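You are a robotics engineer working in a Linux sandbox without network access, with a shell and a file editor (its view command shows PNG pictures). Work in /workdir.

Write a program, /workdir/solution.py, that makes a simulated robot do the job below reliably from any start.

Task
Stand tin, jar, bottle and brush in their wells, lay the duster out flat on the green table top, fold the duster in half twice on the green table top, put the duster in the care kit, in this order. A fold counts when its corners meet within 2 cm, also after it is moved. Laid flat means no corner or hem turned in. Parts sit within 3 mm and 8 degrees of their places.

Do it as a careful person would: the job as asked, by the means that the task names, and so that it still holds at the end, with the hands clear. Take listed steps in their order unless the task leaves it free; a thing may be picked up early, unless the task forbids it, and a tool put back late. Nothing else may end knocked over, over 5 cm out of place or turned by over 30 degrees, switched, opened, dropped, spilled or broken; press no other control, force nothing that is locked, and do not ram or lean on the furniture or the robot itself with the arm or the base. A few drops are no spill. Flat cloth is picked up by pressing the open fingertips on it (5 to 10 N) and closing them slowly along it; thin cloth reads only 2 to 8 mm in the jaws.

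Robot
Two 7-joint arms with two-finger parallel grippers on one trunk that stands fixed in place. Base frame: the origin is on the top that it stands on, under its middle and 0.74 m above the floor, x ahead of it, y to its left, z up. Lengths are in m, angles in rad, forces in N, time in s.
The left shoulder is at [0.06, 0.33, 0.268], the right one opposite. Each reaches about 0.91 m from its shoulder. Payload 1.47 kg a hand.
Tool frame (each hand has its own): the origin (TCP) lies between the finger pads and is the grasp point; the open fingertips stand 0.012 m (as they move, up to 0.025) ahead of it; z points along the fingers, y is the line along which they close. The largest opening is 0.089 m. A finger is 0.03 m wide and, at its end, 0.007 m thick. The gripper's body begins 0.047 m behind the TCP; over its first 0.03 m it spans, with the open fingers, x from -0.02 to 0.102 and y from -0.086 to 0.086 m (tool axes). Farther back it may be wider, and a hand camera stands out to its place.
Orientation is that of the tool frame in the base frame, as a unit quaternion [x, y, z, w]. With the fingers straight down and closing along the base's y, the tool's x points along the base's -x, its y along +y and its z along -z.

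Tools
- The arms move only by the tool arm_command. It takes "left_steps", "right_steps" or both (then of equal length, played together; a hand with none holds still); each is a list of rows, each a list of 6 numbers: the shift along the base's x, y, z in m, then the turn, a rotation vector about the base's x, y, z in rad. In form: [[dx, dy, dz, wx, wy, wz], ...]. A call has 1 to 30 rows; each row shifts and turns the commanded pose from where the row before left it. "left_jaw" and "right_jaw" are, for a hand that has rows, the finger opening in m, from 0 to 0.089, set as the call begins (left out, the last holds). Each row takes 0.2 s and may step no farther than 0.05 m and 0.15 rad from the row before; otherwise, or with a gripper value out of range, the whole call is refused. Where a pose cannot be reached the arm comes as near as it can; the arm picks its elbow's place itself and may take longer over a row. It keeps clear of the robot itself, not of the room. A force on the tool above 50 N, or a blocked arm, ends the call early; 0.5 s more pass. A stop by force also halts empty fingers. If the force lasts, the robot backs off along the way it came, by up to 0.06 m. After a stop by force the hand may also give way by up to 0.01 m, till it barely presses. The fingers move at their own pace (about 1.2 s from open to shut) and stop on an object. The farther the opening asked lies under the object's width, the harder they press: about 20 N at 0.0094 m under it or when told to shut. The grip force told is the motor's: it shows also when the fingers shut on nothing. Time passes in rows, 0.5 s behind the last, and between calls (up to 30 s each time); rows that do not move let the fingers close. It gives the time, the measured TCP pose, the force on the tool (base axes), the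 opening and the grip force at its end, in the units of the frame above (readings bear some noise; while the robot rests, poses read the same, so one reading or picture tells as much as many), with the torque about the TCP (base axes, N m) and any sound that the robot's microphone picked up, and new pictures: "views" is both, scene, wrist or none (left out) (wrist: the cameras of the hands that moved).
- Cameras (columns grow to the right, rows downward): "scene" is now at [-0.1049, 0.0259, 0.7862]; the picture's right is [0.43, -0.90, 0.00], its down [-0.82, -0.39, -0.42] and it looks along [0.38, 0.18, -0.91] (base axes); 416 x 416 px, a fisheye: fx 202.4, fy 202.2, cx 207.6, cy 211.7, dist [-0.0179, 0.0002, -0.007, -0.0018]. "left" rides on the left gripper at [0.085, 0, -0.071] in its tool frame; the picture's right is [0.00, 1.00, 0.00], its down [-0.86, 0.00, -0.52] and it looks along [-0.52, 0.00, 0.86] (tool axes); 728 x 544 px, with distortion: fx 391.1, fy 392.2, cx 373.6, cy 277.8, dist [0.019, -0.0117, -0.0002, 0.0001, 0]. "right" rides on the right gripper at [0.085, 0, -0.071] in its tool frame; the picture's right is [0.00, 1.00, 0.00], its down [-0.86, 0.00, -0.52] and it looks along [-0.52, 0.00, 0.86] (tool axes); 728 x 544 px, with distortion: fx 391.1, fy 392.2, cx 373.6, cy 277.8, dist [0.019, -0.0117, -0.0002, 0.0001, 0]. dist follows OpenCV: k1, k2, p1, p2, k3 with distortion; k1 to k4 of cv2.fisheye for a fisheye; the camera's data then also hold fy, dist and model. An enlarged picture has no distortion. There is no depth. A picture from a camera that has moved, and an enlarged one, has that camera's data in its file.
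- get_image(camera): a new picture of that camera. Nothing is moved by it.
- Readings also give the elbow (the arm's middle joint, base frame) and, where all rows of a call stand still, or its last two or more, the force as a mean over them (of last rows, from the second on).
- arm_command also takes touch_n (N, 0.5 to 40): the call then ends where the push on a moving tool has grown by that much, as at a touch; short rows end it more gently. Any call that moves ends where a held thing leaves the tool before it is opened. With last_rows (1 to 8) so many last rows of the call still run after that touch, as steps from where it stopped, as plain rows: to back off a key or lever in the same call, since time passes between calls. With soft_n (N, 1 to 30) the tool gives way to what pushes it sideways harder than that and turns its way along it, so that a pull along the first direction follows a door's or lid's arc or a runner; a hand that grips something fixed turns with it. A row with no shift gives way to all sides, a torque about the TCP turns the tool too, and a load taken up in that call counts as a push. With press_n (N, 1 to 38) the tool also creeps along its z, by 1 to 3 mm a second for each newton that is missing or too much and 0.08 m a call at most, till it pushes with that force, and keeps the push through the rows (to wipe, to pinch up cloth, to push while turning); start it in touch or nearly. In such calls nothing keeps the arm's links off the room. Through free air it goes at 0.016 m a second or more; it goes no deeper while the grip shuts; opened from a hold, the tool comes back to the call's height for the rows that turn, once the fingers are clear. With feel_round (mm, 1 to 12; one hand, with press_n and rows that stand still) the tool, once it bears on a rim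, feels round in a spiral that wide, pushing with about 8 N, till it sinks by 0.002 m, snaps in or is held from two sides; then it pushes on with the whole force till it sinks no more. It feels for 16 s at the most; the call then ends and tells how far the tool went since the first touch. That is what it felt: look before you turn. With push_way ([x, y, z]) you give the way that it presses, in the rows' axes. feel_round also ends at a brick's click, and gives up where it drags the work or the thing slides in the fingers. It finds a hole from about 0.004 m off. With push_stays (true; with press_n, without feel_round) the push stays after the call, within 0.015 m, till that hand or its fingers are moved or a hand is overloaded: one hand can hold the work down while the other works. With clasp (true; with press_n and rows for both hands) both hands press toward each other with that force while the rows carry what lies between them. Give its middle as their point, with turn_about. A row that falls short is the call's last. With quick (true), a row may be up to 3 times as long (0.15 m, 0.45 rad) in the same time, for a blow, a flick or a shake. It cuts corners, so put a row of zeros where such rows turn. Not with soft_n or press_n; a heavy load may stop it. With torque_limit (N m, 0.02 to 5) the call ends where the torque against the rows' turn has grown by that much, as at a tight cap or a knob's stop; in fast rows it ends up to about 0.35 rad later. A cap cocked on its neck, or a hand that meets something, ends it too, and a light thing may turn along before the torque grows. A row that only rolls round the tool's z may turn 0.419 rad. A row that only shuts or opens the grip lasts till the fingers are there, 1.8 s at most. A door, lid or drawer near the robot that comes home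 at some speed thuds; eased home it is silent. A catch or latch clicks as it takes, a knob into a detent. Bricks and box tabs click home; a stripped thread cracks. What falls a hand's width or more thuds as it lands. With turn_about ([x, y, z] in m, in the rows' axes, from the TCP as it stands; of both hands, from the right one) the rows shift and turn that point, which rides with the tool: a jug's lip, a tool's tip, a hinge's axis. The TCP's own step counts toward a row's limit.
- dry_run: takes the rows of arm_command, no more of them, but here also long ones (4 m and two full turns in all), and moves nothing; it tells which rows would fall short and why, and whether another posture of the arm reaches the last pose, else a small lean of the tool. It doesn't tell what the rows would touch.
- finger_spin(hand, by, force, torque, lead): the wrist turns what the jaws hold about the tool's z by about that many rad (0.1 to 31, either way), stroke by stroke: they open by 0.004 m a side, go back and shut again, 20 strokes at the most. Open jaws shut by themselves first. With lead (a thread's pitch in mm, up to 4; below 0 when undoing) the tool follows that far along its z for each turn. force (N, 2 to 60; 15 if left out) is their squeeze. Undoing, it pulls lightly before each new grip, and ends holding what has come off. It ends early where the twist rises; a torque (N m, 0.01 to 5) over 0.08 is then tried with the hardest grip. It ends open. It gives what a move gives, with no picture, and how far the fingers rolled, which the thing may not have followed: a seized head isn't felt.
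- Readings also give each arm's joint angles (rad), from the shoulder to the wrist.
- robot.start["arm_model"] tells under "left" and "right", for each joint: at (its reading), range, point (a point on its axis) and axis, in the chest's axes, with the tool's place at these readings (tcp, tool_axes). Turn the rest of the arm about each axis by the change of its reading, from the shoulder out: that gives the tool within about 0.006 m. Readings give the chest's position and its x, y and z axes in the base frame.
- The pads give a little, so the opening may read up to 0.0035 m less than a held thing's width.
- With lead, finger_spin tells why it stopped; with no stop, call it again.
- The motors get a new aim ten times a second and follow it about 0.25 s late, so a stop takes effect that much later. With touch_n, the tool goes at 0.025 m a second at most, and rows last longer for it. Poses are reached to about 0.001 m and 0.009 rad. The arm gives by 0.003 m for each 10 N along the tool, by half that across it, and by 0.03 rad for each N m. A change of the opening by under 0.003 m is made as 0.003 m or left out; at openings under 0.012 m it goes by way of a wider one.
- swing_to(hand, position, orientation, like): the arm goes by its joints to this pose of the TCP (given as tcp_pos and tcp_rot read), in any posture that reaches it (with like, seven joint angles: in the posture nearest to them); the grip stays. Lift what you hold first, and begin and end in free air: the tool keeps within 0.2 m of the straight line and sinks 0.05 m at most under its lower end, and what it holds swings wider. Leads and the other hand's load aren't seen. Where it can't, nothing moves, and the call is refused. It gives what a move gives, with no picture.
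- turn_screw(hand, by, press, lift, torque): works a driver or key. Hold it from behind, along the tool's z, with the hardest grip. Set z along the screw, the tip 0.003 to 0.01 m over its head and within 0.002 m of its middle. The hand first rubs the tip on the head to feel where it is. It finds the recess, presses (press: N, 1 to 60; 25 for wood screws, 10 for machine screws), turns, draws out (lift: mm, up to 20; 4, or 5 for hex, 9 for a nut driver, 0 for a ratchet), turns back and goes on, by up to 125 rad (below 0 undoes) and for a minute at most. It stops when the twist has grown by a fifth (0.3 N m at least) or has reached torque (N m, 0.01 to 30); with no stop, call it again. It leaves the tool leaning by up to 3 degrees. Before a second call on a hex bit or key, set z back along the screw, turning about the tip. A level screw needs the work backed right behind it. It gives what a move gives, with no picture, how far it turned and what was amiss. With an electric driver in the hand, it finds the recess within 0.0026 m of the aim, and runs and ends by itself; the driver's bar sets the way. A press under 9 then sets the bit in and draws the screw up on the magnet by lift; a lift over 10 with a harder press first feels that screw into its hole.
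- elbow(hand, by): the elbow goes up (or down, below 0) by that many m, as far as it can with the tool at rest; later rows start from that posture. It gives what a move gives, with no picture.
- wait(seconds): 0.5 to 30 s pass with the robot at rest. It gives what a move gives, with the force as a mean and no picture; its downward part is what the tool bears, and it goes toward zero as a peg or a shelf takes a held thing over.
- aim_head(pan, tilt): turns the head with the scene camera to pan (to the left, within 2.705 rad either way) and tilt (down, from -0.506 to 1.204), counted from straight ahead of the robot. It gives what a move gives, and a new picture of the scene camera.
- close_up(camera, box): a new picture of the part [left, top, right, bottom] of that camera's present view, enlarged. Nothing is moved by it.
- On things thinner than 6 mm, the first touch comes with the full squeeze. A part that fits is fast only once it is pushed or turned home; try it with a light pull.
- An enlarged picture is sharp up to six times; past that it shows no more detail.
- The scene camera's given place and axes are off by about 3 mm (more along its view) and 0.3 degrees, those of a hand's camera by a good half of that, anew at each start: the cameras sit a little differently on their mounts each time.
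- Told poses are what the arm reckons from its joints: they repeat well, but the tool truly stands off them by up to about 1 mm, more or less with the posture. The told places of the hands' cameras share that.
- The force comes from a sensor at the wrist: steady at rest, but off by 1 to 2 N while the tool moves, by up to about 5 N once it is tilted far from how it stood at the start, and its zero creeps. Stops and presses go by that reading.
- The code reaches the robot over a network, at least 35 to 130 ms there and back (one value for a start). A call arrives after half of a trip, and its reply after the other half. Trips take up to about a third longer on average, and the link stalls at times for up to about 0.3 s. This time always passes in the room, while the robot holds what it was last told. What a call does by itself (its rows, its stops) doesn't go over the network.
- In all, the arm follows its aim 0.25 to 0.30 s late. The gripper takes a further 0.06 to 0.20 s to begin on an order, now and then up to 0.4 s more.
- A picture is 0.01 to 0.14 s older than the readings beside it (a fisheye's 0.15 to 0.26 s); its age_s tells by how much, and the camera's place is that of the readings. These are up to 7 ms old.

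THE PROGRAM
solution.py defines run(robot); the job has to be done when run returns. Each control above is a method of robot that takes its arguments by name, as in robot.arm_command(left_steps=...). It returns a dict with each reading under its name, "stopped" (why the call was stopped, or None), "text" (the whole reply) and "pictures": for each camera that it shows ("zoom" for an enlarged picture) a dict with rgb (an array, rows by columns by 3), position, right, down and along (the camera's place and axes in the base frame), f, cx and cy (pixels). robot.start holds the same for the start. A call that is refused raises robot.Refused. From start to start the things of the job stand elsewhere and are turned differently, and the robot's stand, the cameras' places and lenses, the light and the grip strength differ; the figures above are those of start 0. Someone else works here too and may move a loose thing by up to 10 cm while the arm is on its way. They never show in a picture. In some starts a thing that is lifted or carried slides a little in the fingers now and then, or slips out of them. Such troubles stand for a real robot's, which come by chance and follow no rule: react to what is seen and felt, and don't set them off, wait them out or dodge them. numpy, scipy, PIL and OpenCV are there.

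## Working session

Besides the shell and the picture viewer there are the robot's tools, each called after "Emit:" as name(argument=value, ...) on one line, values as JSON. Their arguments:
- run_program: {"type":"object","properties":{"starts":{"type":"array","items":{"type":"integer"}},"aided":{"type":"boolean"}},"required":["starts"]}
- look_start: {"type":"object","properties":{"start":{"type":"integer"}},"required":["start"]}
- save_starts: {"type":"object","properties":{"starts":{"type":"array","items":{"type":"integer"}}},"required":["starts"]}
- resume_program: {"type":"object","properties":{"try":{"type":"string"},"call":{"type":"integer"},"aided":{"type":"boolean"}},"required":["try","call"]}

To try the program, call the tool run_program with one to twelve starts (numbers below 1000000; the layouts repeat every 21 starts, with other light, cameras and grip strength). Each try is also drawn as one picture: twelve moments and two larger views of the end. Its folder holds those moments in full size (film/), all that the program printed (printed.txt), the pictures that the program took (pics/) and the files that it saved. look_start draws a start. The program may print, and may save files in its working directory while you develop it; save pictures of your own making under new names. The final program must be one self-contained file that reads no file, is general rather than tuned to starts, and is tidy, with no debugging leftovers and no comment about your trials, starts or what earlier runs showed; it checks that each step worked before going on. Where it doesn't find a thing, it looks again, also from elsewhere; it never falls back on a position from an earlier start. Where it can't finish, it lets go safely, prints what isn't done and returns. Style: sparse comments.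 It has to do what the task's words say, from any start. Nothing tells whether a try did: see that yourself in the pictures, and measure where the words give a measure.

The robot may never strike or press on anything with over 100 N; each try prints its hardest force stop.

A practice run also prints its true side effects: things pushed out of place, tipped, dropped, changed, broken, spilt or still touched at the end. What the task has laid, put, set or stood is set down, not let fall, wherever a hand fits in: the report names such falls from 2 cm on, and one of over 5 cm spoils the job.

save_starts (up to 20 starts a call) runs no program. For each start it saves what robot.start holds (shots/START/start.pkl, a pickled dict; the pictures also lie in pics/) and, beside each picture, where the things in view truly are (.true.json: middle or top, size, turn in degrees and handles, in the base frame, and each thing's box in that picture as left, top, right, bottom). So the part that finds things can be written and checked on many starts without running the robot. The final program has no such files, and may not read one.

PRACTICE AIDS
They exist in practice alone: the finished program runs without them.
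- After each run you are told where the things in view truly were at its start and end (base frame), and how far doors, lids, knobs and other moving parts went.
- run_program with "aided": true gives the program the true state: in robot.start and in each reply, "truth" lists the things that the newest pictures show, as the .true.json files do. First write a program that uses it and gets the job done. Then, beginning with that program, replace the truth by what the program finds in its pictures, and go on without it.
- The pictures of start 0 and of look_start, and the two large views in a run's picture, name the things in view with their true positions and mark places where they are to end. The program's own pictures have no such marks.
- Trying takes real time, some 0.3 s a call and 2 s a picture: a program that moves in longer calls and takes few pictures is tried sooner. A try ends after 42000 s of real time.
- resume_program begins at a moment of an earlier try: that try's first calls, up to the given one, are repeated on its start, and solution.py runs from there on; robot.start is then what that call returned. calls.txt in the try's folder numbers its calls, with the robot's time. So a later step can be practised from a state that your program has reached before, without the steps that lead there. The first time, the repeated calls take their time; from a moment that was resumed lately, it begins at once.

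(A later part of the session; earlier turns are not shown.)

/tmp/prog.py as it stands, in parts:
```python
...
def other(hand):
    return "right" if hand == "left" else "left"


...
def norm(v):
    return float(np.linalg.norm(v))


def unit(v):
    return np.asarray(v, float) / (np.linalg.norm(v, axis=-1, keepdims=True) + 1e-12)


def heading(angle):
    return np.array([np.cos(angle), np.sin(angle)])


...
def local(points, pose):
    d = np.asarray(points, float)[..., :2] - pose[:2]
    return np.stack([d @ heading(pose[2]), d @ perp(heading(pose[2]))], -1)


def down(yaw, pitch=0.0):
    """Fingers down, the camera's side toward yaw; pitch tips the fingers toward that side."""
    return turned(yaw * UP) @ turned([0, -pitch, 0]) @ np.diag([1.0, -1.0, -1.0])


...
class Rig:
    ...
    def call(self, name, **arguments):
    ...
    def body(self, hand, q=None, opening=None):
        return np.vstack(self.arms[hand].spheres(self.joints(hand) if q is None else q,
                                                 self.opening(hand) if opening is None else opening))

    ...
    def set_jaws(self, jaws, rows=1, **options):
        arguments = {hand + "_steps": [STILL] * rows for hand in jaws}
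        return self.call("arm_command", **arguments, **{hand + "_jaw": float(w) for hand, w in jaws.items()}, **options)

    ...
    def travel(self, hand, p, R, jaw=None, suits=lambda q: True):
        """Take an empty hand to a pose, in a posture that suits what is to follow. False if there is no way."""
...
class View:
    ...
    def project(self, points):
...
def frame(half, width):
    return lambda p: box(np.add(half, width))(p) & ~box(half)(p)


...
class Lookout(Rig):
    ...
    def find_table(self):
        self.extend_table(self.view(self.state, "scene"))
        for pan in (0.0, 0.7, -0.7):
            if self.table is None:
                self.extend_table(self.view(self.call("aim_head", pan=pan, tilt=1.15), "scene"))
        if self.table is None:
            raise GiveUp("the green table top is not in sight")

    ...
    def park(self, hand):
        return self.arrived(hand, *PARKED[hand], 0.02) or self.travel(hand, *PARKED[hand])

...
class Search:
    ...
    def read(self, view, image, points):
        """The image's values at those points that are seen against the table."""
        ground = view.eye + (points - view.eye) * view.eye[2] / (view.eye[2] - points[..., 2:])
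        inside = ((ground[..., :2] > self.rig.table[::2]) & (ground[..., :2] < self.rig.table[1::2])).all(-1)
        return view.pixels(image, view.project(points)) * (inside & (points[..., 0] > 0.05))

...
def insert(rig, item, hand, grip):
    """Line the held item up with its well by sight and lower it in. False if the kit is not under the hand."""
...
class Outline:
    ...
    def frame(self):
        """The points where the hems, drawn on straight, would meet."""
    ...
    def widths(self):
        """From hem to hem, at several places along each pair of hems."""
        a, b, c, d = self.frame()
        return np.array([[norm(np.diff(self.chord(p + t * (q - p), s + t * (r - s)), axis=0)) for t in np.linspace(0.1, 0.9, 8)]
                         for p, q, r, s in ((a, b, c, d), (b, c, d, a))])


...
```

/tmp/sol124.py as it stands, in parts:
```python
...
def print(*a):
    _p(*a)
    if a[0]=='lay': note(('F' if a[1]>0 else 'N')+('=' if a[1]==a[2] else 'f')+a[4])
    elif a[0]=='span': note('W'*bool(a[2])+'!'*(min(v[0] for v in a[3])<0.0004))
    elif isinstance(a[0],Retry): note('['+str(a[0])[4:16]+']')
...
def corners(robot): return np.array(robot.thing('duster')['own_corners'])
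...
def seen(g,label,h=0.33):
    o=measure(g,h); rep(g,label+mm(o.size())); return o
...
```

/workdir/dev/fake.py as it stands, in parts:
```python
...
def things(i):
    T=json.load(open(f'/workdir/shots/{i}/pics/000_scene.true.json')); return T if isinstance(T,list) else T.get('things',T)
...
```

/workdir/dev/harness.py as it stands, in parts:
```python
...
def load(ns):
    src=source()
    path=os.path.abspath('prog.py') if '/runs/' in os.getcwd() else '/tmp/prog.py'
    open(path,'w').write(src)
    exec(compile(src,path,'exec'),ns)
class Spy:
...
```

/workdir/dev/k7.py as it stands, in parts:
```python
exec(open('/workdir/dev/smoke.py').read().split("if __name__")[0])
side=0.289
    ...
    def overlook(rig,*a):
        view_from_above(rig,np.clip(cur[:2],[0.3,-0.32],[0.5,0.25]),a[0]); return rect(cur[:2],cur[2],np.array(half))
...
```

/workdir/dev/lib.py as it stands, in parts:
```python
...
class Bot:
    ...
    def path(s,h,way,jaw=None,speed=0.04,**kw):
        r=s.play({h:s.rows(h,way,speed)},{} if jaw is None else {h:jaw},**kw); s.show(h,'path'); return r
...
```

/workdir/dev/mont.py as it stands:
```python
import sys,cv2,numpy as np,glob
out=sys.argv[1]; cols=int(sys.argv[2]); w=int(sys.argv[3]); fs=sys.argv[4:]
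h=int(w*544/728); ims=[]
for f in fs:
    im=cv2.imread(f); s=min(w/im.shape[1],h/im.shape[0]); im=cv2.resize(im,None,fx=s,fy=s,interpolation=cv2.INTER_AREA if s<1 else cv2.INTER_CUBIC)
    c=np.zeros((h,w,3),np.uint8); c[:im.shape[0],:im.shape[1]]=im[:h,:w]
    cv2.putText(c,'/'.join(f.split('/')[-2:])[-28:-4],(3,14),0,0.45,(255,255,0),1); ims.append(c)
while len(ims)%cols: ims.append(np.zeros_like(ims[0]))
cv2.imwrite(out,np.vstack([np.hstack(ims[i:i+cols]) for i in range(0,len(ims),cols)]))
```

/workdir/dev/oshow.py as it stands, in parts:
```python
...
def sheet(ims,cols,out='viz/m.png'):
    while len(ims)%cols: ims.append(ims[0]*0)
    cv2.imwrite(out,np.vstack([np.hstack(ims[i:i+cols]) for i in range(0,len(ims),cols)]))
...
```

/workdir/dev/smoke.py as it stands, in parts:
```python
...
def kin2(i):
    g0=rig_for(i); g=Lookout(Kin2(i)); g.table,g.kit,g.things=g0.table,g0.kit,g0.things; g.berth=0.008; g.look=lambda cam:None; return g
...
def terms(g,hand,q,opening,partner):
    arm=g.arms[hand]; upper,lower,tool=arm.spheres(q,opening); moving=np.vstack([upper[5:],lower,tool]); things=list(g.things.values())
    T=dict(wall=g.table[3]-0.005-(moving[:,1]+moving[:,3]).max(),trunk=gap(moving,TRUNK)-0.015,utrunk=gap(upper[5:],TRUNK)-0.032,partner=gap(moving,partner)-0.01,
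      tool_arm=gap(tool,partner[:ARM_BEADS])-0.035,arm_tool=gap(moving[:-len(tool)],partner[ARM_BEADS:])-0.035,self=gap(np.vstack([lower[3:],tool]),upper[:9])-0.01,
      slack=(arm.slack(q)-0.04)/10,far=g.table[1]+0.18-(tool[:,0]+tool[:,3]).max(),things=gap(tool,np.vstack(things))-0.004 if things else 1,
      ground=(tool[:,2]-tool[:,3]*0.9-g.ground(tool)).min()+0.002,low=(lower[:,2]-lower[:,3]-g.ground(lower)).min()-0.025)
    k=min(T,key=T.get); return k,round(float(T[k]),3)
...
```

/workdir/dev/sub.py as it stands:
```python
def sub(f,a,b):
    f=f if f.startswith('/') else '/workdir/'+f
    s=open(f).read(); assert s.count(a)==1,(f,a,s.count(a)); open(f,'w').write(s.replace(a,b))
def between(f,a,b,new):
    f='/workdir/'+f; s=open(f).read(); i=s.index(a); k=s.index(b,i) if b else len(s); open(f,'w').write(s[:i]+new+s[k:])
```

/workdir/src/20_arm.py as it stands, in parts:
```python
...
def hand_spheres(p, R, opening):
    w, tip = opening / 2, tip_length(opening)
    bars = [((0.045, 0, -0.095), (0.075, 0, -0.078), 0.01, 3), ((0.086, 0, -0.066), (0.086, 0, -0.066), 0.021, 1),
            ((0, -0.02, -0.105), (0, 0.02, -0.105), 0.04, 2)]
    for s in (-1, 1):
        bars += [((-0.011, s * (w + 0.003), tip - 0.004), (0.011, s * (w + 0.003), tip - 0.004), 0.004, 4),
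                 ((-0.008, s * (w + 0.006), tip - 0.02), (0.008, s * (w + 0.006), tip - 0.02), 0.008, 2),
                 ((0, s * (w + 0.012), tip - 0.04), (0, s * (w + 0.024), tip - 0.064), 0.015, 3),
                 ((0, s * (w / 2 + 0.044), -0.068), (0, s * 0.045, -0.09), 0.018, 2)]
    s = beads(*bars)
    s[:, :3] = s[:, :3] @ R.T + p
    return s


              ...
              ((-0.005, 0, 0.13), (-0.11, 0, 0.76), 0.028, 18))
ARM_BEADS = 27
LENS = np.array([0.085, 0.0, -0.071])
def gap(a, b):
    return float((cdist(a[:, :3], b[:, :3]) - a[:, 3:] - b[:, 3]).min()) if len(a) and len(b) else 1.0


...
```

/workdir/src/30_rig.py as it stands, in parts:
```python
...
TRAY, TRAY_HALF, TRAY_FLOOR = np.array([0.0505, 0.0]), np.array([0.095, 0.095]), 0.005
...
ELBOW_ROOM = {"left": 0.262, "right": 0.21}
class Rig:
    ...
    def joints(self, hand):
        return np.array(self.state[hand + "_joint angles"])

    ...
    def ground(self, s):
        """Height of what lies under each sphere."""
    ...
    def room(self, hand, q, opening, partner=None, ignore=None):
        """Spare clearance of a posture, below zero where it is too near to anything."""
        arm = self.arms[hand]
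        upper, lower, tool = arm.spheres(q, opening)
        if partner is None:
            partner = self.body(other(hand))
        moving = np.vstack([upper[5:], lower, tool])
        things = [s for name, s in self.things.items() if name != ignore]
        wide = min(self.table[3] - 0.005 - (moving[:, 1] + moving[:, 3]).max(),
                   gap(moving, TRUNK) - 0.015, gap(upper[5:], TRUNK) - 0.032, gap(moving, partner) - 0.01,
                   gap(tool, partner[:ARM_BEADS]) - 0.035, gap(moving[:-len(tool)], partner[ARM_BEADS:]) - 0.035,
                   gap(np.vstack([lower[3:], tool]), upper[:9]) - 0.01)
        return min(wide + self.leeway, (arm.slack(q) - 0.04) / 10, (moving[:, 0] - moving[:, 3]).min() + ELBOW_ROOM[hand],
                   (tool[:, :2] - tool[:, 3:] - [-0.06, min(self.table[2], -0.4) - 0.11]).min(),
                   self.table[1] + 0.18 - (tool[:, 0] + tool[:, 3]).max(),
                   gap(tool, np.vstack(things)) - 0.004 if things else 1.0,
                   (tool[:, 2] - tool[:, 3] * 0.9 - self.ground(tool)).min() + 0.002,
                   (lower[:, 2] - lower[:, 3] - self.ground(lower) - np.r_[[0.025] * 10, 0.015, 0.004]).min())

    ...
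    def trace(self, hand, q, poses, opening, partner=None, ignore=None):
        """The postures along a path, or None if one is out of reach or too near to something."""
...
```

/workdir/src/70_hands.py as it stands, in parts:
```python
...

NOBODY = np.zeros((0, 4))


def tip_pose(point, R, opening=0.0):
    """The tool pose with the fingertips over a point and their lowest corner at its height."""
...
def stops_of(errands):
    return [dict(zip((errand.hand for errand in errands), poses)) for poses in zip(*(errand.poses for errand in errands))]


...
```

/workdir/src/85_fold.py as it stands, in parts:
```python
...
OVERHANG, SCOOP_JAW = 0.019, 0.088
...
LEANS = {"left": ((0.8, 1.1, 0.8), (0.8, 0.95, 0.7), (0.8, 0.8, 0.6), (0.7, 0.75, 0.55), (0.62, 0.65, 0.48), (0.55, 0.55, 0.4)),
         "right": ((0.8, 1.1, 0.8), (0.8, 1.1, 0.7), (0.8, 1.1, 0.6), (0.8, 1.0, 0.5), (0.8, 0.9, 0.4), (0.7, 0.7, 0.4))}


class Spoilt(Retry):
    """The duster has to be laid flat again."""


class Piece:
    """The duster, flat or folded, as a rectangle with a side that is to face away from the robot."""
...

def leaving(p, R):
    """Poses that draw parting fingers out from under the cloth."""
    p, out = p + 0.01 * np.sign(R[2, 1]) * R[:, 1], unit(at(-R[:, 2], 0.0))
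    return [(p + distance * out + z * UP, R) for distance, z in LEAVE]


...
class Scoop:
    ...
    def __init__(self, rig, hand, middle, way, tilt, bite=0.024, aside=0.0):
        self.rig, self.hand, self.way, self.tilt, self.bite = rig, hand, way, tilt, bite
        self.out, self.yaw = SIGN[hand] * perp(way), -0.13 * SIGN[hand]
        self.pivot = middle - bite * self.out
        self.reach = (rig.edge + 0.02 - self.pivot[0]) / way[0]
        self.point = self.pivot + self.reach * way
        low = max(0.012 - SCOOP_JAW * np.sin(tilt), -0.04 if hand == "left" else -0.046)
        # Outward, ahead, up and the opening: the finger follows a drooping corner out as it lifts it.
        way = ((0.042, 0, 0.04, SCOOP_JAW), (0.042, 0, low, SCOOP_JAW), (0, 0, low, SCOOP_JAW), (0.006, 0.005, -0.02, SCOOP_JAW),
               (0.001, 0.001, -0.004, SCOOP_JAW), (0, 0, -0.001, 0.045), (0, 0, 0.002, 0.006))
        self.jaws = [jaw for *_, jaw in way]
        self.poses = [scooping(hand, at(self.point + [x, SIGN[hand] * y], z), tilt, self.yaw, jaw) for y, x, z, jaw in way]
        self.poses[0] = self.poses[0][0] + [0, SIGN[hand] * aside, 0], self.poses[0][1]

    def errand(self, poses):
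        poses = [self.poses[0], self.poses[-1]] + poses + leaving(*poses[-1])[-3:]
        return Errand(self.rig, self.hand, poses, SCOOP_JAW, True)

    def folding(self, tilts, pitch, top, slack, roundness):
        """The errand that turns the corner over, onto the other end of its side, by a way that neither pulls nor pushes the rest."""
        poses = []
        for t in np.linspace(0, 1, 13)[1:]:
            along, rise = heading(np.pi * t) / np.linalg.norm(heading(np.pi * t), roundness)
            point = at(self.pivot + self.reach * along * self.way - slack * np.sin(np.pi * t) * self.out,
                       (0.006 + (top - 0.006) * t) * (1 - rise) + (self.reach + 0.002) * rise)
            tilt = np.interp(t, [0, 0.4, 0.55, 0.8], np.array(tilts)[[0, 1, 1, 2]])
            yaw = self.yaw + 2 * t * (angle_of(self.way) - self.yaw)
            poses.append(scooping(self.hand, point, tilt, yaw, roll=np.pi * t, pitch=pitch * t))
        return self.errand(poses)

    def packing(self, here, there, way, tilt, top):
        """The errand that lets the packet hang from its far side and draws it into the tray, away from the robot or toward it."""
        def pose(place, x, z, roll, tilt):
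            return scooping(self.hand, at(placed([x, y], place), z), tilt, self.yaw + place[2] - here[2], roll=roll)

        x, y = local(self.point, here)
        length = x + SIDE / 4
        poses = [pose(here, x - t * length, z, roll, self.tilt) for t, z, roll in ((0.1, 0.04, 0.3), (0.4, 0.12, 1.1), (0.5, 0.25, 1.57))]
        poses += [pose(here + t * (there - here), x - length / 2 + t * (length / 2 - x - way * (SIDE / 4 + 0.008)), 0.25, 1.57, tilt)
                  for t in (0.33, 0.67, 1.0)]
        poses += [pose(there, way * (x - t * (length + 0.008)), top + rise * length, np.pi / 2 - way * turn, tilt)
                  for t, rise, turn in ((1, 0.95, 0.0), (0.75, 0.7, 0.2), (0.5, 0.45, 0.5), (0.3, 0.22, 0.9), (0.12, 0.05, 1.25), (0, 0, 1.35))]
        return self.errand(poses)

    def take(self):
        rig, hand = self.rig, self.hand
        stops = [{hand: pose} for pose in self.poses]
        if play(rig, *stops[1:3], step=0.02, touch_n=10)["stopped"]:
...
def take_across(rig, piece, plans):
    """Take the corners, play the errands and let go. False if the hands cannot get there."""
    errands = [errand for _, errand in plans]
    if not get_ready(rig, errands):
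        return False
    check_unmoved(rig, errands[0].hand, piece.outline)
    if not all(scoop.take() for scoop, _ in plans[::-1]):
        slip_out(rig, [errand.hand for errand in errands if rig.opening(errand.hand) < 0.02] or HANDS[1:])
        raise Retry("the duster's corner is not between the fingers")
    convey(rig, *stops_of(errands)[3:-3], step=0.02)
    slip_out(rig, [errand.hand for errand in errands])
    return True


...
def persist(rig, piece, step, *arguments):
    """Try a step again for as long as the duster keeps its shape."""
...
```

```bash
cd /workdir && cat > /tmp/e.py <<'EOF'
import sys; sys.path.insert(0,'/workdir/dev')
from sub import *
f='src/85_fold.py'
sub('src/30_rig.py',"0.015, 0.004]","0.012, 0.0]")
sub(f,'def leaving(p, R):','''def arc(angle, roundness):
    """A point of the way over a fold: a gable (roundness 1) suits limp cloth, a circle (2) a stiff sheet."""
    return heading(angle) / np.linalg.norm(heading(angle), roundness)


def leaving(p, R):''')
sub(f,"along, rise = heading(np.pi * t) / np.linalg.norm(heading(np.pi * t), roundness)","along, rise = arc(np.pi * t, roundness)")
between(f,"        x, y = local(self.point, here)","        return self.errand(poses)\n\n    def take",'''        x, y = local(self.point, here)
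        length, foot, poses = x + SIDE / 4, -SIDE / 4, []
        for angle in np.array([1, 2, 3]) * np.pi / 6:
            along, rise = arc(angle, 1.5)
            poses.append(pose(here, foot + length * along, 0.006 + length * rise, angle, self.tilt))
        poses += [pose(here + t * (there - here), foot + t * (way * (foot - 0.006) - foot), 0.25, np.pi / 2, tilt if t else self.tilt)
                  for t in np.arange(4) / 3]
        for angle in np.arange(5, -1, -1) * np.pi / 10:
            along, rise = arc(angle, 1.8)
            poses.append(pose(there, way * (foot - 0.006 + (length + 0.006) * along), top * (1 - rise) + (length + 0.01) * rise,
                              np.pi / 2 - way * 0.88 * (np.pi / 2 - angle), tilt))
''')
sub(f,"max(0.012 - SCOOP_JAW * np.sin(tilt), -0.04 if","max(0.012 - SCOOP_JAW * np.sin(tilt), -0.04 if")
EOF
python /tmp/e.py; python dev/k7.py 20 3 & python dev/k7.py 7 0; wait;  python dev/mont.py viz/m.png 4 400 runs/130_start149/rec/*zoom.png runs/130_start149/rec/0{61,62,65,66}_*t.png  runs/130_start149/rec/1{73,74}_*t.png
cat > dev/body.py <<'EOF'
overlook(g); o=overlook(g); side=np.median(o.widths()); print('side',side,g.edges,mm(o.frame()),mm(corners(robot)))
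persist(g,Piece(g,o,0.0),fold,side,True); o=seen(g,'F1',0.39)
persist(g,Piece(g,o,-np.pi/2),fold,side,False); o=seen(g,'F2',0.32)
persist(g,Piece(g,o,-np.pi/2),pack,side); o=seen(g,'tray',0.32); print(mm(local(corners(robot),g.kit)-TRAY),g.edges)
EOF
```

```text
WHY (-0.011, 'low', 'right', 4, (0.616, 0.023, -0.006), '')
7 the arms cannot make that move 13 2 6
0 F1 F2 packed 90 5 15
20 F1 F2 packed 110 3 25
WHY (-0.011, 'low', 'right', 2, (0.616, -0.05, -0.006), '')
3 the arms cannot make that move 13 2 4
```

View /workdir/viz/m.png

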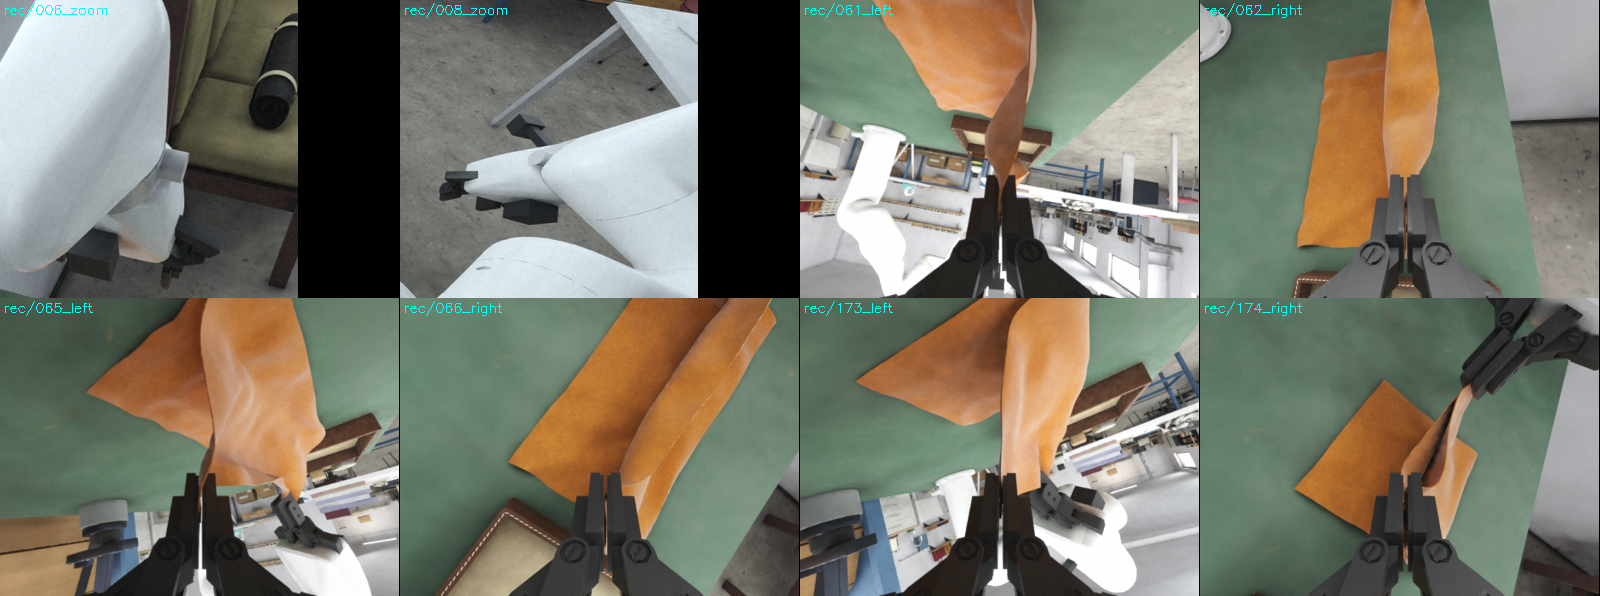

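```bash
cd /workdir && cat > solution.py <<'EOF'
import sys; sys.path.insert(0,'/workdir/dev')
import harness; harness.load(globals())
def run(robot):
    robot=harness.Spy(robot); g=Lookout(robot); g.find_table(); g.park('left')
    print(g.travel('right',np.array([0.42,-0.13,0.27]),down(np.pi/2,1.5)))
    ims=[]
    for yaw,jaw in ((0,0.089),(-1.57,0.089),(-3.0,0.089),(1.57,0.0)):
        print(g.travel('left',np.array([0.42,0.14,0.17]),down(yaw),jaw)); g.set_jaws({'left':jaw})
        r=g.call('get_image',camera='right'); v=View(r['pictures']['right']); im=np.ascontiguousarray(r['pictures']['right']['rgb'][...,::-1])
        for s in g.body('left')[15:]:
            u=v.project(s[:3]); cv2.circle(im,tuple(int(x) for x in u),int(s[3]*v.focal[0]/max(0.05,(s[:3]-v.eye)@v.axes[:,2])),(0,0,255),1)
        ims.append(im[:420,160:580])
    cv2.imwrite('/workdir/viz/m.png',np.hstack(ims))
EOF
```

```text
(no output)
```

Emit:
run_program(starts=[0], aided=true)

```text
start 0: the program ran to its end; ended at 43 s after 28 calls; force stops 0; side effects: none; picture: runs/131_start0/film.png
truly, at the start (base frame, m): care kit middle [0.475, -0.272, 0.015], turned 90.0 degrees; horsehair brush middle [0.245, -0.115, 0.018], turned 24.0 degrees; balm tin middle [0.222, 0.001, 0.014], turned -157.0 degrees; wax jar middle [0.261, -0.302, 0.021], turned -78.0 degrees; lotion bottle middle [0.315, -0.152, 0.042], turned -2.0 degrees; duster middle [0.33, 0.166, 0.022], its own corners [[0.363, 0.05, 0.003], [0.333, 0.152, 0.001], [0.224, 0.227, 0.001], [0.368, 0.131, 0.039]], 19% lying open; green table top top [0.25, 0.012, 0.0], turned 0.0 degrees; care kit top [0.475, -0.221, 0.005], turned 90.0 degrees
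truly, at the end (base frame, m): care kit middle [0.475, -0.272, 0.015], turned 90.0 degrees; horsehair brush middle [0.245, -0.115, 0.018], turned 24.0 degrees; balm tin middle [0.222, 0.001, 0.014], turned -157.0 degrees; wax jar middle [0.261, -0.302, 0.021], turned -78.0 degrees; lotion bottle middle [0.315, -0.152, 0.042], turned -2.0 degrees; duster middle [0.33, 0.166, 0.022], its own corners [[0.363, 0.05, 0.003], [0.333, 0.152, 0.001], [0.224, 0.227, 0.001], [0.368, 0.131, 0.039]], 19% lying open; green table top top [0.25, 0.012, 0.0], turned 0.0 degrees; care kit top [0.475, -0.221, 0.005], turned 90.0 degrees
True
True
True
True
True
```

View /workdir/viz/m.png

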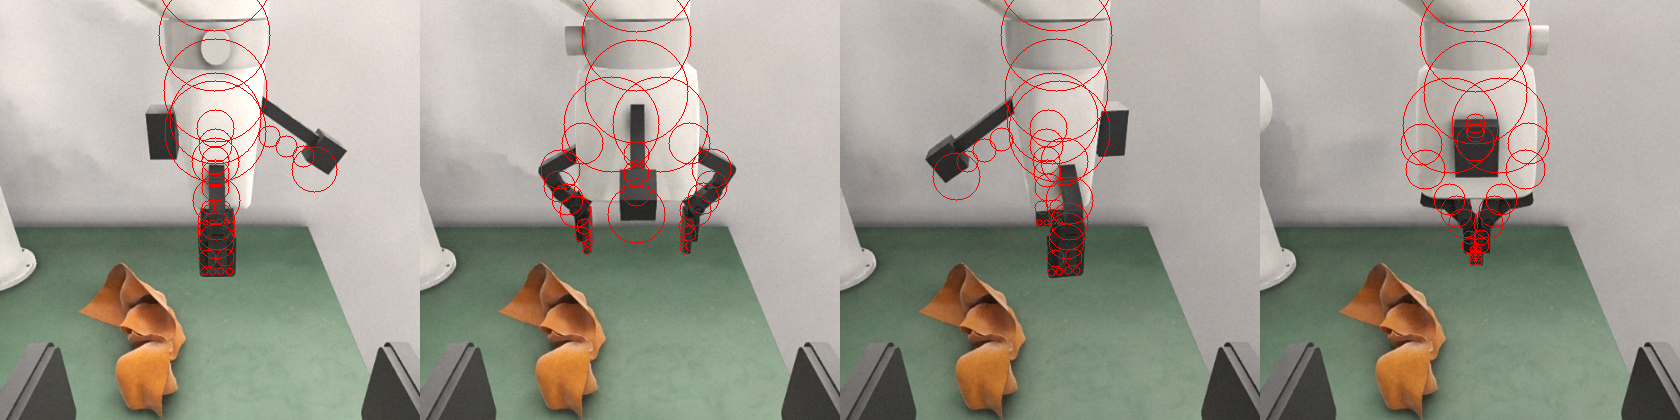

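```bash
cd /workdir && cat > /tmp/e.py <<'EOF'
import sys; sys.path.insert(0,'/workdir/dev')
from sub import *
f='src/85_fold.py'
between('src/20_arm.py',"    bars = [((0.045, 0, -0.095)","    for s in (-1, 1):",'''    bars = [((0.05, 0, -0.12), (0.075, 0, -0.1), 0.012, 2), ((0.086, 0, -0.066), (0.097, 0, -0.087), 0.021, 2),
            ((0, -0.02, -0.105), (0, 0.02, -0.105), 0.04, 2), ((-0.045, 0, -0.091), (-0.045, 0, -0.115), 0.02, 2),
            ((0, 0.046, -0.18), (0, 0.046, -0.18), 0.015, 1)]
''')
sub('src/30_rig.py',"gap(tool, np.vstack(things)) - 0.004 if things else 1.0,","gap(tool, things) - 0.004, gap(lower[:8], things) - 0.02, gap(lower[8:], things) - 0.01,")
sub('src/30_rig.py',"things = [s for name, s in self.things.items() if name != ignore]","things = np.vstack([NOBODY] + [s for name, s in self.things.items() if name != ignore])")
sub('src/70_hands.py',"NOBODY = np.zeros((0, 4))\n\n\n","")
sub('src/20_arm.py',"ARM_BEADS = 27","NOBODY, ARM_BEADS = np.zeros((0, 4)), 27")
sub(f,"poses = [self.poses[0], self.poses[-1]] + poses +","poses = self.poses[:3] + self.poses[-1:] + poses +")
sub(f,"stops_of(errands)[3:-3]","stops_of(errands)[5:-3]")
between(f,'         "right": ((0.8','\n\nclass Spoilt','''         "right": ((0.8, 1.1, 0.8), (0.8, 1.1, 0.6), (0.8, 1.0, 0.42), (0.7, 0.9, 0.7), (0.7, 0.9, 0.42), (0.56, 0.7, 0.4))}
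''')
sub('dev/smoke.py',"things=gap(tool,np.vstack(things))-0.004 if things else 1,","things=gap(tool,np.vstack(things))-0.004 if things else 1,lthings=min(gap(lower[:8],np.vstack(things))-0.02,gap(lower[8:],np.vstack(things))-0.01) if things else 1,rear=(moving[:,0]-moving[:,3]).min()+ELBOW_ROOM[hand],")
sub('dev/smoke.py',"-g.ground(lower)).min()-0.025)","-g.ground(lower)-np.r_[[0.025]*10,0.012,0]).min())")
EOF
python /tmp/e.py; cat dev/fake.py | head -70; cat > dev/inc.py <<'EOF'
"""inc.py run_start: calls that ended near something"""
exec(open('/workdir/dev/smoke.py').read().split("if __name__")[0])
import re
lim=float(sys.argv[2]) if len(sys.argv)>2 else -0.012
for d in sorted(glob.glob('/workdir/runs/'+sys.argv[1]+'*')):
    i=int(d.split('start')[-1])%21; g=kin2(i); g.edges=[0.5485 if i in (1,8,17,19) else 0.5985]; q={h:g.joints(h) for h in HANDS}; o={h:0.089 for h in HANDS}; cloth=False; last=''
    for blk in re.split(r'\n(?=\[\d+ )',open(d+'/trace.txt').read()):
        found=re.findall(r'q([lr]) (\[.*?\])',blk)
        for h,v in found: q['left' if h=='l' else 'right']=np.array(eval(v))
        for h,v in re.findall(r' ([LR]) n=.*? o=([\d.]+)',blk): o['left' if h=='L' else 'right']=float(v)
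        if found and cloth:
            T=[(terms(g,h,q[h],o[h],g.body(other(h),q[other(h)],o[other(h)]))[::-1],h) for h in HANDS]
            w=min(T)
            if w[0][0]<lim or 'leant' in blk or 'blocked' in blk: print(d[-8:],blk[:50].split('{')[0],last,w,re.findall(r'> (.{0,110})',blk))
        cloth=cloth or '## flatten' in blk
        for m in re.findall(r'## (\w+)',blk): last=m if m not in('look',) else last
EOF
python dev/inc.py 124_
```

```text
import sys; sys.path.insert(0,'/workdir/dev')
from fit1 import *
import json
class Fake:
    Refused=ValueError
    def __init__(s,i=0): s.start=pickle.load(open(f'/workdir/shots/{i}/start.pkl','rb'))
def things(i):
    T=json.load(open(f'/workdir/shots/{i}/pics/000_scene.true.json')); return T if isinstance(T,list) else T.get('things',T)
def rig_for(i,cls=None):
    g=(cls or Lookout)(Fake(i)); g.find_table()
    k=[t for t in things(i) if t['name']=='care kit' and 'centre' in t][0]
    g.kit=np.r_[k['centre'][:2],np.radians(k['yaw'])]
    for it in ITEMS: g.filled.add(it.name); g.note(it,upright(placed(it.well,g.kit),g.kit[2],WELL_FLOOR))
    return g
class Kin(Fake):
    """Plays the moves on the kinematic model."""
    def __init__(s,i):
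        super().__init__(i); c=np.array(s.start['chest position']); s.A={h:Arm(s.start['arm_model'][h],c) for h in HANDS}
        s.q={h:np.array(s.start[h+'_joint angles']) for h in HANDS}; s.o={h:0.089 for h in HANDS}; s.log=[]; s.start.update(s.out())
    def out(s):
        r=dict(text='',stopped=None,clock=1.0)
        for h in HANDS:
            p,R=s.A[h].fk(s.q[h])[:2]; r.update({h+'_tcp_pos':p,h+'_tcp_rot':Rotation.from_matrix(R).as_quat(),h+'_joint angles':s.q[h],h+'_opening':s.o[h]})
        return r
    def arm_command(s,**k):
        for h in HANDS:
            p,R=s.A[h].fk(s.q[h])[:2]; s.o[h]=k.get(h+'_jaw',s.o[h])
            for r in k.get(h+'_steps',[]):
                p=p+r[:3]; R=turned(r[3:])@R; q=s.A[h].converge(s.q[h],p,R); s.q[h]=s.q[h] if q is None else q
        s.log.append('m'); return s.out()
    def swing_to(s,hand,like,**k): s.q[hand]=np.array(like); s.log.append('S'); return s.out()
    def elbow(s,hand,by):
        a=s.A[hand]; q=s.q[hand]; p,R,P,_=a.fk(q); w=a.swivel(q)
        c=[a.converge(q,p,R,w+d,20) for d in np.linspace(-0.4,0.4,17) if (w+d)*w>=0]
        s.q[hand]=min((v for v in c if v is not None),key=lambda v:abs(a.fk(v)[2][3,2]-P[3,2]-by)); s.log.append('e'); return s.out()
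def kin_for(i):
    g0=rig_for(i); g=Lookout(Kin(i)); g.table,g.kit,g.things=g0.table,g0.kit,g0.things; g.berth=0.008; g.look=lambda cam:None; return g
start152 [677 t=1405.6 4471s] arm_command  span ((-0.014, 'lthings'), 'right') []
start152 [678 t=1407.0 4476s] arm_command  span ((-0.016, 'lthings'), 'right') []
start152 [679 t=1408.6 4482s] arm_command  span ((-0.017, 'lthings'), 'right') []
start152 [680 t=1410.2 4488s] arm_command  span ((-0.015, 'lthings'), 'right') []
start154 [134 t=245.2 523s] arm_command  lay ((-0.013, 'arm_tool'), 'left') []
start154 [379 t=775.9 2755s] arm_command  lay ((0.003, 'ground'), 'right') ['the left wrist leant on something, up to 9 N']
start154 [380 t=777.6 2763s] arm_command  lay ((0.004, 'partner'), 'left') ['the left wrist leant on something, up to 7 N']
start154 [381 t=780.5 2781s] arm_command  lay ((0.003, 'ground'), 'right') ['the right wrist leant on something, up to 19 N']
start154 [382 t=786.8 2821s] arm_command  lay ((0.004, 'partner'), 'left') ['the left wrist leant on something, up to 22 N']
start154 [383 t=788.4 2831s] arm_command  lay ((0.004, 'partner'), 'left') ['the left wrist leant on something, up to 16 N']
start154 [384 t=794.7 2872s] arm_command  lay ((0.004, 'partner'), 'left') ['the left wrist leant on something, up to 23 N']
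start154 [385 t=796.4 2884s] arm_command  lay ((0.004, 'ground'), 'right') ['the left wrist leant on something, up to 17 N']
start154 [386 t=798.3 2897s] arm_command  lay ((0.004, 'partner'), 'left') ['the left wrist leant on something, up to 19 N']
start154 [387 t=803.0 2924s] arm_command  pinched ((0.033, 'slack'), 'right') ['the left wrist leant on something, up to 27 N']
start162 [271 t=488.0 1384s] arm_command  lay ((-0.014, 'ground'), 'right') []
start162 [272 t=489.6 1389s] arm_command  lay ((-0.014, 'ground'), 'right') []
start162 [718 t=1404.9 3542s] arm_command  lay ((0.004, 'ground'), 'right') ['the left upper arm leant on something, up to 17 N']
start162 [719 t=1406.5 3548s] arm_command  lay ((0.004, 'ground'), 'right') ['the right forearm leant on something, up to 31 N']
start162 [720 t=1409.5 3561s] arm_command  lay ((0.003, 'ground'), 'right') ['the right forearm leant on something, up to 46 N']
start162 [721 t=1411.3 3571s] arm_command  lay ((0.003, 'ground'), 'right') ['the right forearm leant on something, up to 46 N']
start162 [722 t=1412.7 3578s] arm_command  pinched ((0.003, 'ground'), 'right') ['the left upper arm leant on something, up to 22 N']
start162 [723 t=1414.4 3587s] arm_command  pinched ((0.016, 'utrunk'), 'left') ['the left upper arm leant on something, up to 13 N']
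```

```bash
cd /workdir && grep -A3 '^\[\(37[5-9]\|38[0-8]\) ' runs/124_start154/trace.txt | grep '^\[\|  q' | cut -c1-250 | sed 's/arm_command//; s/push_way.*\]}//' | sed -n '1,14p;34,44p'; echo; grep -A3 '^\[\(71[4-9]\|72[0-4]\) ' runs/124_start162/trace.txt | grep '^\[\|  q' | sed 's/arm_command//; s/push_way.*\]}//'| cut -c1-230 | head -24; python dev/mont.py viz/m.png 4 400 runs/124_start154/film/*.png
```

```text
[375 t=768.5 2720s]  {'press_n': 8.0, ' L n=5 p=[0.2954, 0.1898, 0.0686] F=[-0.3, 0.6, 1.0] o=0.0455/0.1 R n=5 p=[0.5063, 0.1261, 0.0367] F=[-0.6, -0.2, 0.0] o=0.0475/0.1
      ql [-0.801, -0.778, 1.47, 2.604, 0.689, 1.134, 2.192]
      qr [-2.07, -0.742, 2.826, 1.627, 0.253, 0.682, 0.157]
[376 t=770.7 2728s]  {'press_n': 8.0, ' L n=5 p=[0.2952, 0.1905, 0.0587] F=[-0.2, 0.8, 0.7] o=0.0455/0.2 R n=5 p=[0.5078, 0.1275, 0.0256] F=[-1.0, -0.5, 7.1] o=0.046/0.2
      ql [-0.827, -0.771, 1.513, 2.613, 0.707, 1.103, 2.189]
      qr [-2.073, -0.764, 2.831, 1.625, 0.272, 0.653, 0.145]
[377 t=772.5 2737s]  {'press_n': 8.0, ' L n=5 p=[0.2955, 0.19, 0.0485] F=[-0.2, 0.6, 0.7] o=0.0455/0.1 R n=5 p=[0.5078, 0.1276, 0.0256] F=[-1.4, -0.7, 8.4] o=0.0465/0.6
      ql [-0.859, -0.764, 1.562, 2.615, 0.728, 1.07, 2.187]
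      qr [-2.073, -0.766, 2.831, 1.625, 0.272, 0.653, 0.145]
[378 t=774.2 2746s]  {'press_n': 8.0, ' L n=5 p=[0.2952, 0.1902, 0.0385] F=[-0.1, 0.6, 0.6] o=0.0455/0.1 R n=5 p=[0.5078, 0.1276, 0.0256] F=[-1.3, -0.7, 8.3] o=0.0465/1.0
      ql [-0.892, -0.759, 1.609, 2.616, 0.749, 1.042, 2.182]
      qr [-2.073, -0.766, 2.829, 1.625, 0.272, 0.653, 0.145]
[379 t=775.9 2755s]  {'press_n': 8.0, ' L n=5 p=[0.2955, 0.1903, 0.0283] F=[-0.5, 0.1, 4.0] o=0.046/0.4 R n=5 p=[0.509, 0.1263, 0.0255] F=[-1.6, 0.0, 6.8] o=0.0465/1.0
      ql [-0.929, -0.757, 1.662, 2.616, 0.773, 1.012, 2.176]
      ql [-0.271, -0.761, 0.546, 2.267, 0.248, 1.819, 0.906]
      qr [-1.496, 0.417, 2.684, 2.166, -0.209, 1.243, 2.044]
[388 t=803.9 2929s]  {} L n=1 p=[0.2535, 0.2138, 0.3222] F=[-0.6, 0.6, 0.4] o=0.0015/27.6 R n=1 p=[0.2451, 0.0227, 0.3212] F=[-0.5, 0.1, -0.3] o=0.0015/27.5
      ql [-0.269, -0.766, 0.543, 2.272, 0.246, 1.819, 0.904]
      qr [-1.496, 0.422, 2.684, 2.169, -0.211, 1.243, 2.044]
[389 t=804.8 2933s]  {} L n=1 p=[0.2536, 0.2181, 0.3221] F=[-1.0, 0.7, 0.6] o=0.0015/28.0 R n=1 p=[0.2449, 0.0174, 0.3209] F=[-0.4, -0.2, -0.1] o=0.0015/27.9

[714 t=1397.1 3528s] swing_to {} R n=0 p=[0.3652, -0.1153, 0.1703] F=[0.0, 0.3, 0.3] o=0.0482/0.1
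      qr [-0.654, -0.663, 1.154, 2.433, 0.679, 1.122, 2.14]
[715 t=1398.5 3529s]  {'right_jaw': 0.046} R n=1 p=[0.3662, -0.1167, 0.1702] F=[0.4, 0.1, 0.4] o=0.0454/0.2
      qr [-0.654, -0.67, 1.157, 2.435, 0.675, 1.117, 2.142]
[716 t=1400.1 3530s]  {'left_jaw': 0.046, 'right_jaw': 0.046} L n=4 p=[0.4311, 0.2628, 0.0833] F=[0.4, -0.7, -0.2] o=0.0464/0.0 R n=4 p=[0.3664, 0.0037, 0.0835] F=[0.2, -0.2, -0.2] o=0.0454/0.1
      ql [-1.36, -0.904, 1.503, 2.471, 1.07, 1.105, 1.592]
      qr [-1.044, -0.651, 1.806, 2.231, 0.822, 0.93, 2.32]
[717 t=1402.8 3534s]  {'touch_n': 6} L n=6 p=[0.4311, 0.2631, 0.0312] F=[0.1, -0.6, 0.2] o=0.0464/0.2 R n=6 p=[0.366, 0.004, 0.0309] F=[0.3, 0.7, 0.1] o=0.0454/0.0
      ql [-1.461, -0.923, 1.695, 2.484, 1.222, 0.998, 1.532]
      qr [-1.164, -0.726, 1.977, 2.236, 0.958, 0.84, 2.241]
[718 t=1404.9 3542s]  {'press_n': 8.0, ' L n=5 p=[0.4319, 0.2627, 0.0252] F=[-0.5, -0.7, 8.8] o=0.0457/0.7 R n=5 p=[0.3681, 0.0043, 0.0247] F=[-1.2, -0.5, 5.3] o=0.0457/0.4
      ql [-1.478, -0.925, 1.719, 2.48, 1.239, 0.988, 1.517]
      qr [-1.183, -0.737, 1.998, 2.234, 0.983, 0.827, 2.227]
[719 t=1406.5 3548s]  {'press_n': 8.0, ' L n=5 p=[0.4321, 0.263, 0.0252] F=[-0.7, -1.7, 7.6] o=0.0457/1.1 R n=5 p=[0.3688, 0.0054, 0.0246] F=[-1.3, -0.6, 6.0] o=0.0457/1.3
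      ql [-1.48, -0.925, 1.719, 2.48, 1.239, 0.99, 1.517]
      qr [-1.187, -0.737, 2.0, 2.231, 0.986, 0.826, 2.225]
[720 t=1409.5 3561s]  {'left_jaw': 0.005, 'right_jaw': 0.005, 'press_n': 8.0, ' L n=5 p=[0.4323, 0.2639, 0.0272] F=[-0.4, -1.8, 8.1] o=0.0122/16.2 R n=5 p=[0.3679, 0.0069, 0.0262] F=[-0.8, -1.7, 8.1] o=0.0043/0.0
      ql [-1.475, -0.925, 1.714, 2.482, 1.237, 0.988, 1.522]
      qr [-1.178, -0.737, 1.997, 2.231, 0.984, 0.826, 2.232]
[721 t=1411.3 3571s]  {'left_jaw': 0.0, 'right_jaw': 0.0, 'press_n': 8.0, ' L n=4 p=[0.4322, 0.2637, 0.0272] F=[0.1, 0.1, 8.2] o=0.0122/15.0 R n=4 p=[0.3676, 0.0069, 0.0261] F=[0.2, 1.9, 8.1] o=0.0022/21.7
      ql [-1.473, -0.925, 1.714, 2.484, 1.237, 0.986, 1.522]
      qr [-1.176, -0.737, 1.995, 2.234, 0.986, 0.822, 2.224]
[722 t=1412.7 3578s]  {} L n=4 p=[0.431, 0.2625, 0.0274] F=[0.2, -0.3, 0.2] o=0.0122/15.8
      ql [-1.473, -0.922, 1.712, 2.48, 1.223, 0.993, 1.531]
```

View /workdir/viz/m.png

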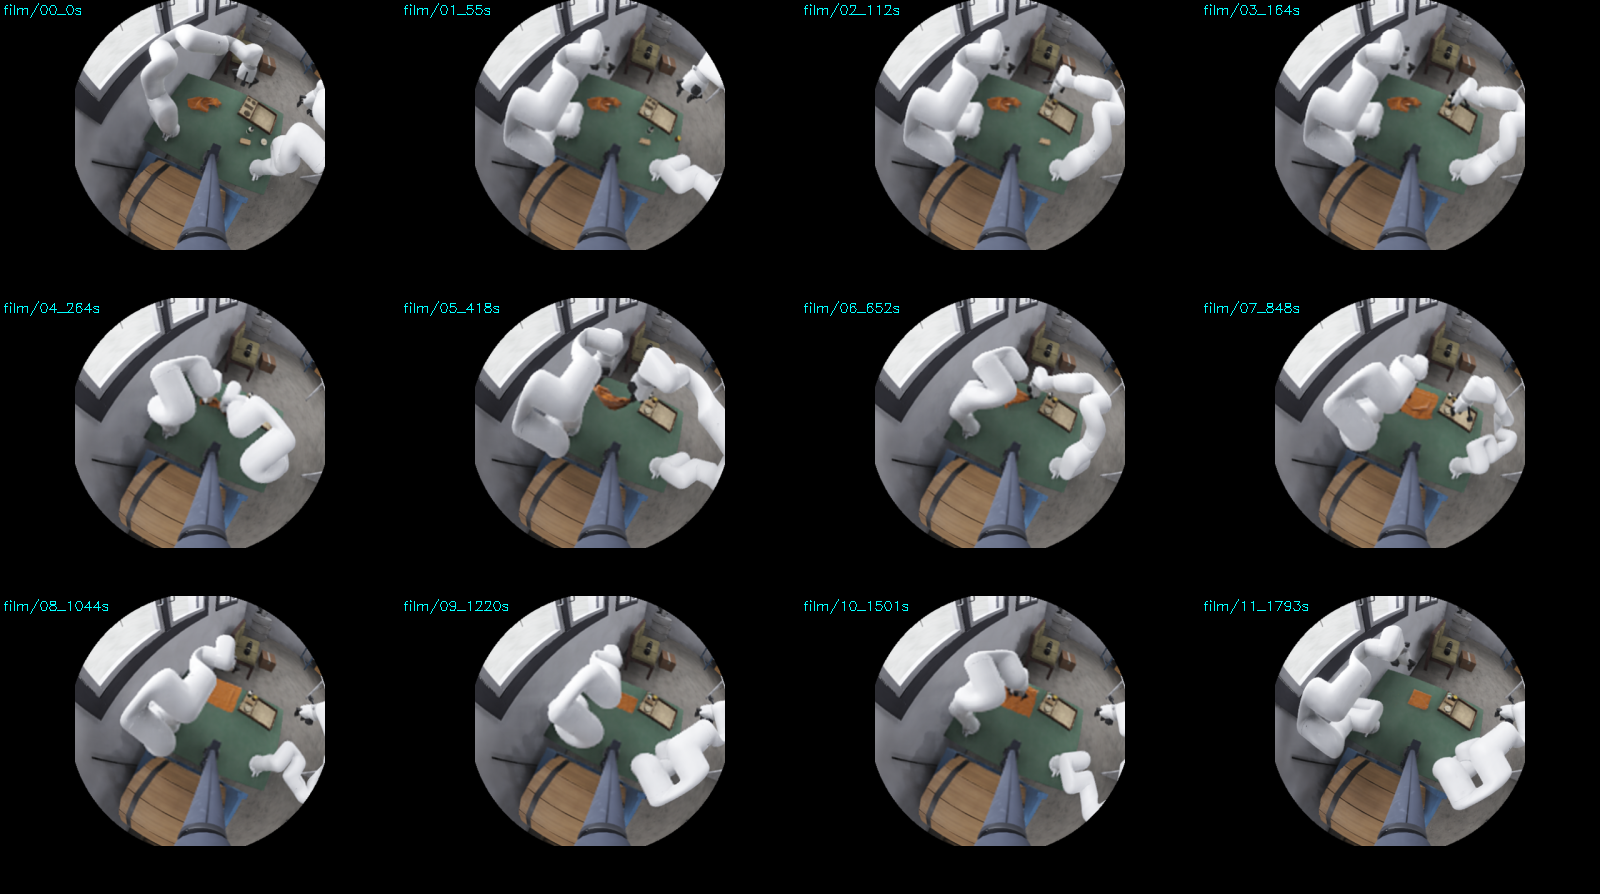

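```bash
cd /workdir && cat > /tmp/t.py <<'EOF'
exec(open('/workdir/dev/smoke.py').read().split("if __name__")[0])
for i,ql,qr in ((7,[-0.929, -0.757, 1.662, 2.616, 0.773, 1.012, 2.176],[-2.073, -0.766, 2.829, 1.625, 0.272, 0.653, 0.145]),(15,[-1.478, -0.925, 1.719, 2.48, 1.239, 0.988, 1.517],[-1.183, -0.737, 1.998, 2.234, 0.983, 0.827, 2.227])):
    g=kin2(i); a,b=g.body('left',np.array(ql),0.046),g.body('right',np.array(qr),0.046); D=cdist(a[:,:3],b[:,:3])-a[:,3:]-b[:,3]
    for k in np.argsort(D.ravel())[:4]: m,n=np.unravel_index(k,D.shape); print(i,m,n,round(D[m,n],3),a[m],b[n])
EOF
python /tmp/t.py; grep -A1 '^\[374 ' runs/124_start154/trace.txt | cut -c1-500; grep -n -i 'thud\|sound\|heard' runs/124_start154/trace.txt | cut -c1-200 | head
cat > solution.py <<'EOF'
import sys; sys.path.insert(0,'/workdir/dev')
import harness; harness.load(globals())
def run(robot):
    robot=harness.Spy(robot); g=Lookout(robot); g.find_table(); g.park('left')
    ims=[]
    def shot(cam):
        r=g.call('get_image',camera=cam); v=View(r['pictures'][cam]); im=np.ascontiguousarray(r['pictures'][cam]['rgb'][...,::-1])
        for k,s in enumerate(g.body(other(cam))[:27]):
            w=s[:3]-v.eye
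            if w@v.axes[:,2]<0.5*norm(w): continue
            a=unit(np.cross(w,v.axes[:,0])); t=np.linspace(0,6.283,24)[:,None]; u=v.project(s[:3]+s[3]*(np.cos(t)*a+np.sin(t)*np.cross(unit(w),a)))
            cv2.polylines(im,[u.astype(np.int32)],True,(0,0,255),1); cv2.putText(im,str(k),tuple(int(x) for x in u.mean(0)),0,0.35,(255,0,0),1)
        ims.append(im)
    g.travel('left',np.array([0.38,0.2,0.1]),down(0.0))
    for p,R in (([0.25,-0.2,0.4],down(np.pi/2,1.45)),([0.55,-0.2,0.4],down(2.1,1.4))):
        print(g.travel('right',np.array(p),R)); shot('right')
    g.travel('right',np.array([0.38,-0.3,0.15]),down(0.0))
    for p,R in (([0.3,0.1,0.4],down(-np.pi/2,1.45)),([0.55,0.1,0.4],down(-2.1,1.4))):
        print(g.travel('left',np.array(p),R)); shot('left')
    cv2.imwrite('/workdir/viz/m.png',np.vstack([np.hstack(ims[:2]),np.hstack(ims[2:])]))
EOF
```

```text
7 23 22 0.012 [0.3395 0.1234 0.2548 0.041 ] [0.4165 0.0644 0.2585 0.044 ]
7 23 21 0.016 [0.3395 0.1234 0.2548 0.041 ] [0.3874 0.0435 0.2934 0.044 ]
7 24 22 0.03 [0.3328 0.1336 0.2202 0.041 ] [0.4165 0.0644 0.2585 0.044 ]
7 23 20 0.041 [0.3395 0.1234 0.2548 0.041 ] [0.3584 0.0225 0.3283 0.044 ]
15 17 19 0.027 [0.2001 0.0813 0.4145 0.045 ] [ 0.1832 -0.0252  0.3723  0.044 ]
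15 12 17 0.033 [0.0896 0.0875 0.4382 0.048 ] [ 0.103  -0.0375  0.4465  0.045 ]
15 17 18 0.035 [0.2001 0.0813 0.4145 0.045 ] [ 0.1467 -0.0308  0.406   0.044 ]
15 17 20 0.039 [0.2001 0.0813 0.4145 0.045 ] [ 0.2196 -0.0196  0.3385  0.044 ]
[374 t=766.8 2719s] arm_command {'press_n': 8.0, 'push_way': [0, 0, -1]} L n=5 p=[0.2953, 0.1896, 0.0785] F=[-0.4, 0.7, 0.8] o=0.0455/0.1 R n=5 p=[0.5061, 0.1262, 0.0531] F=[-0.4, -0.1, 0.0] o=0.0475/0.0
      ql [-0.775, -0.789, 1.426, 2.599, 0.67, 1.166, 2.194]
```

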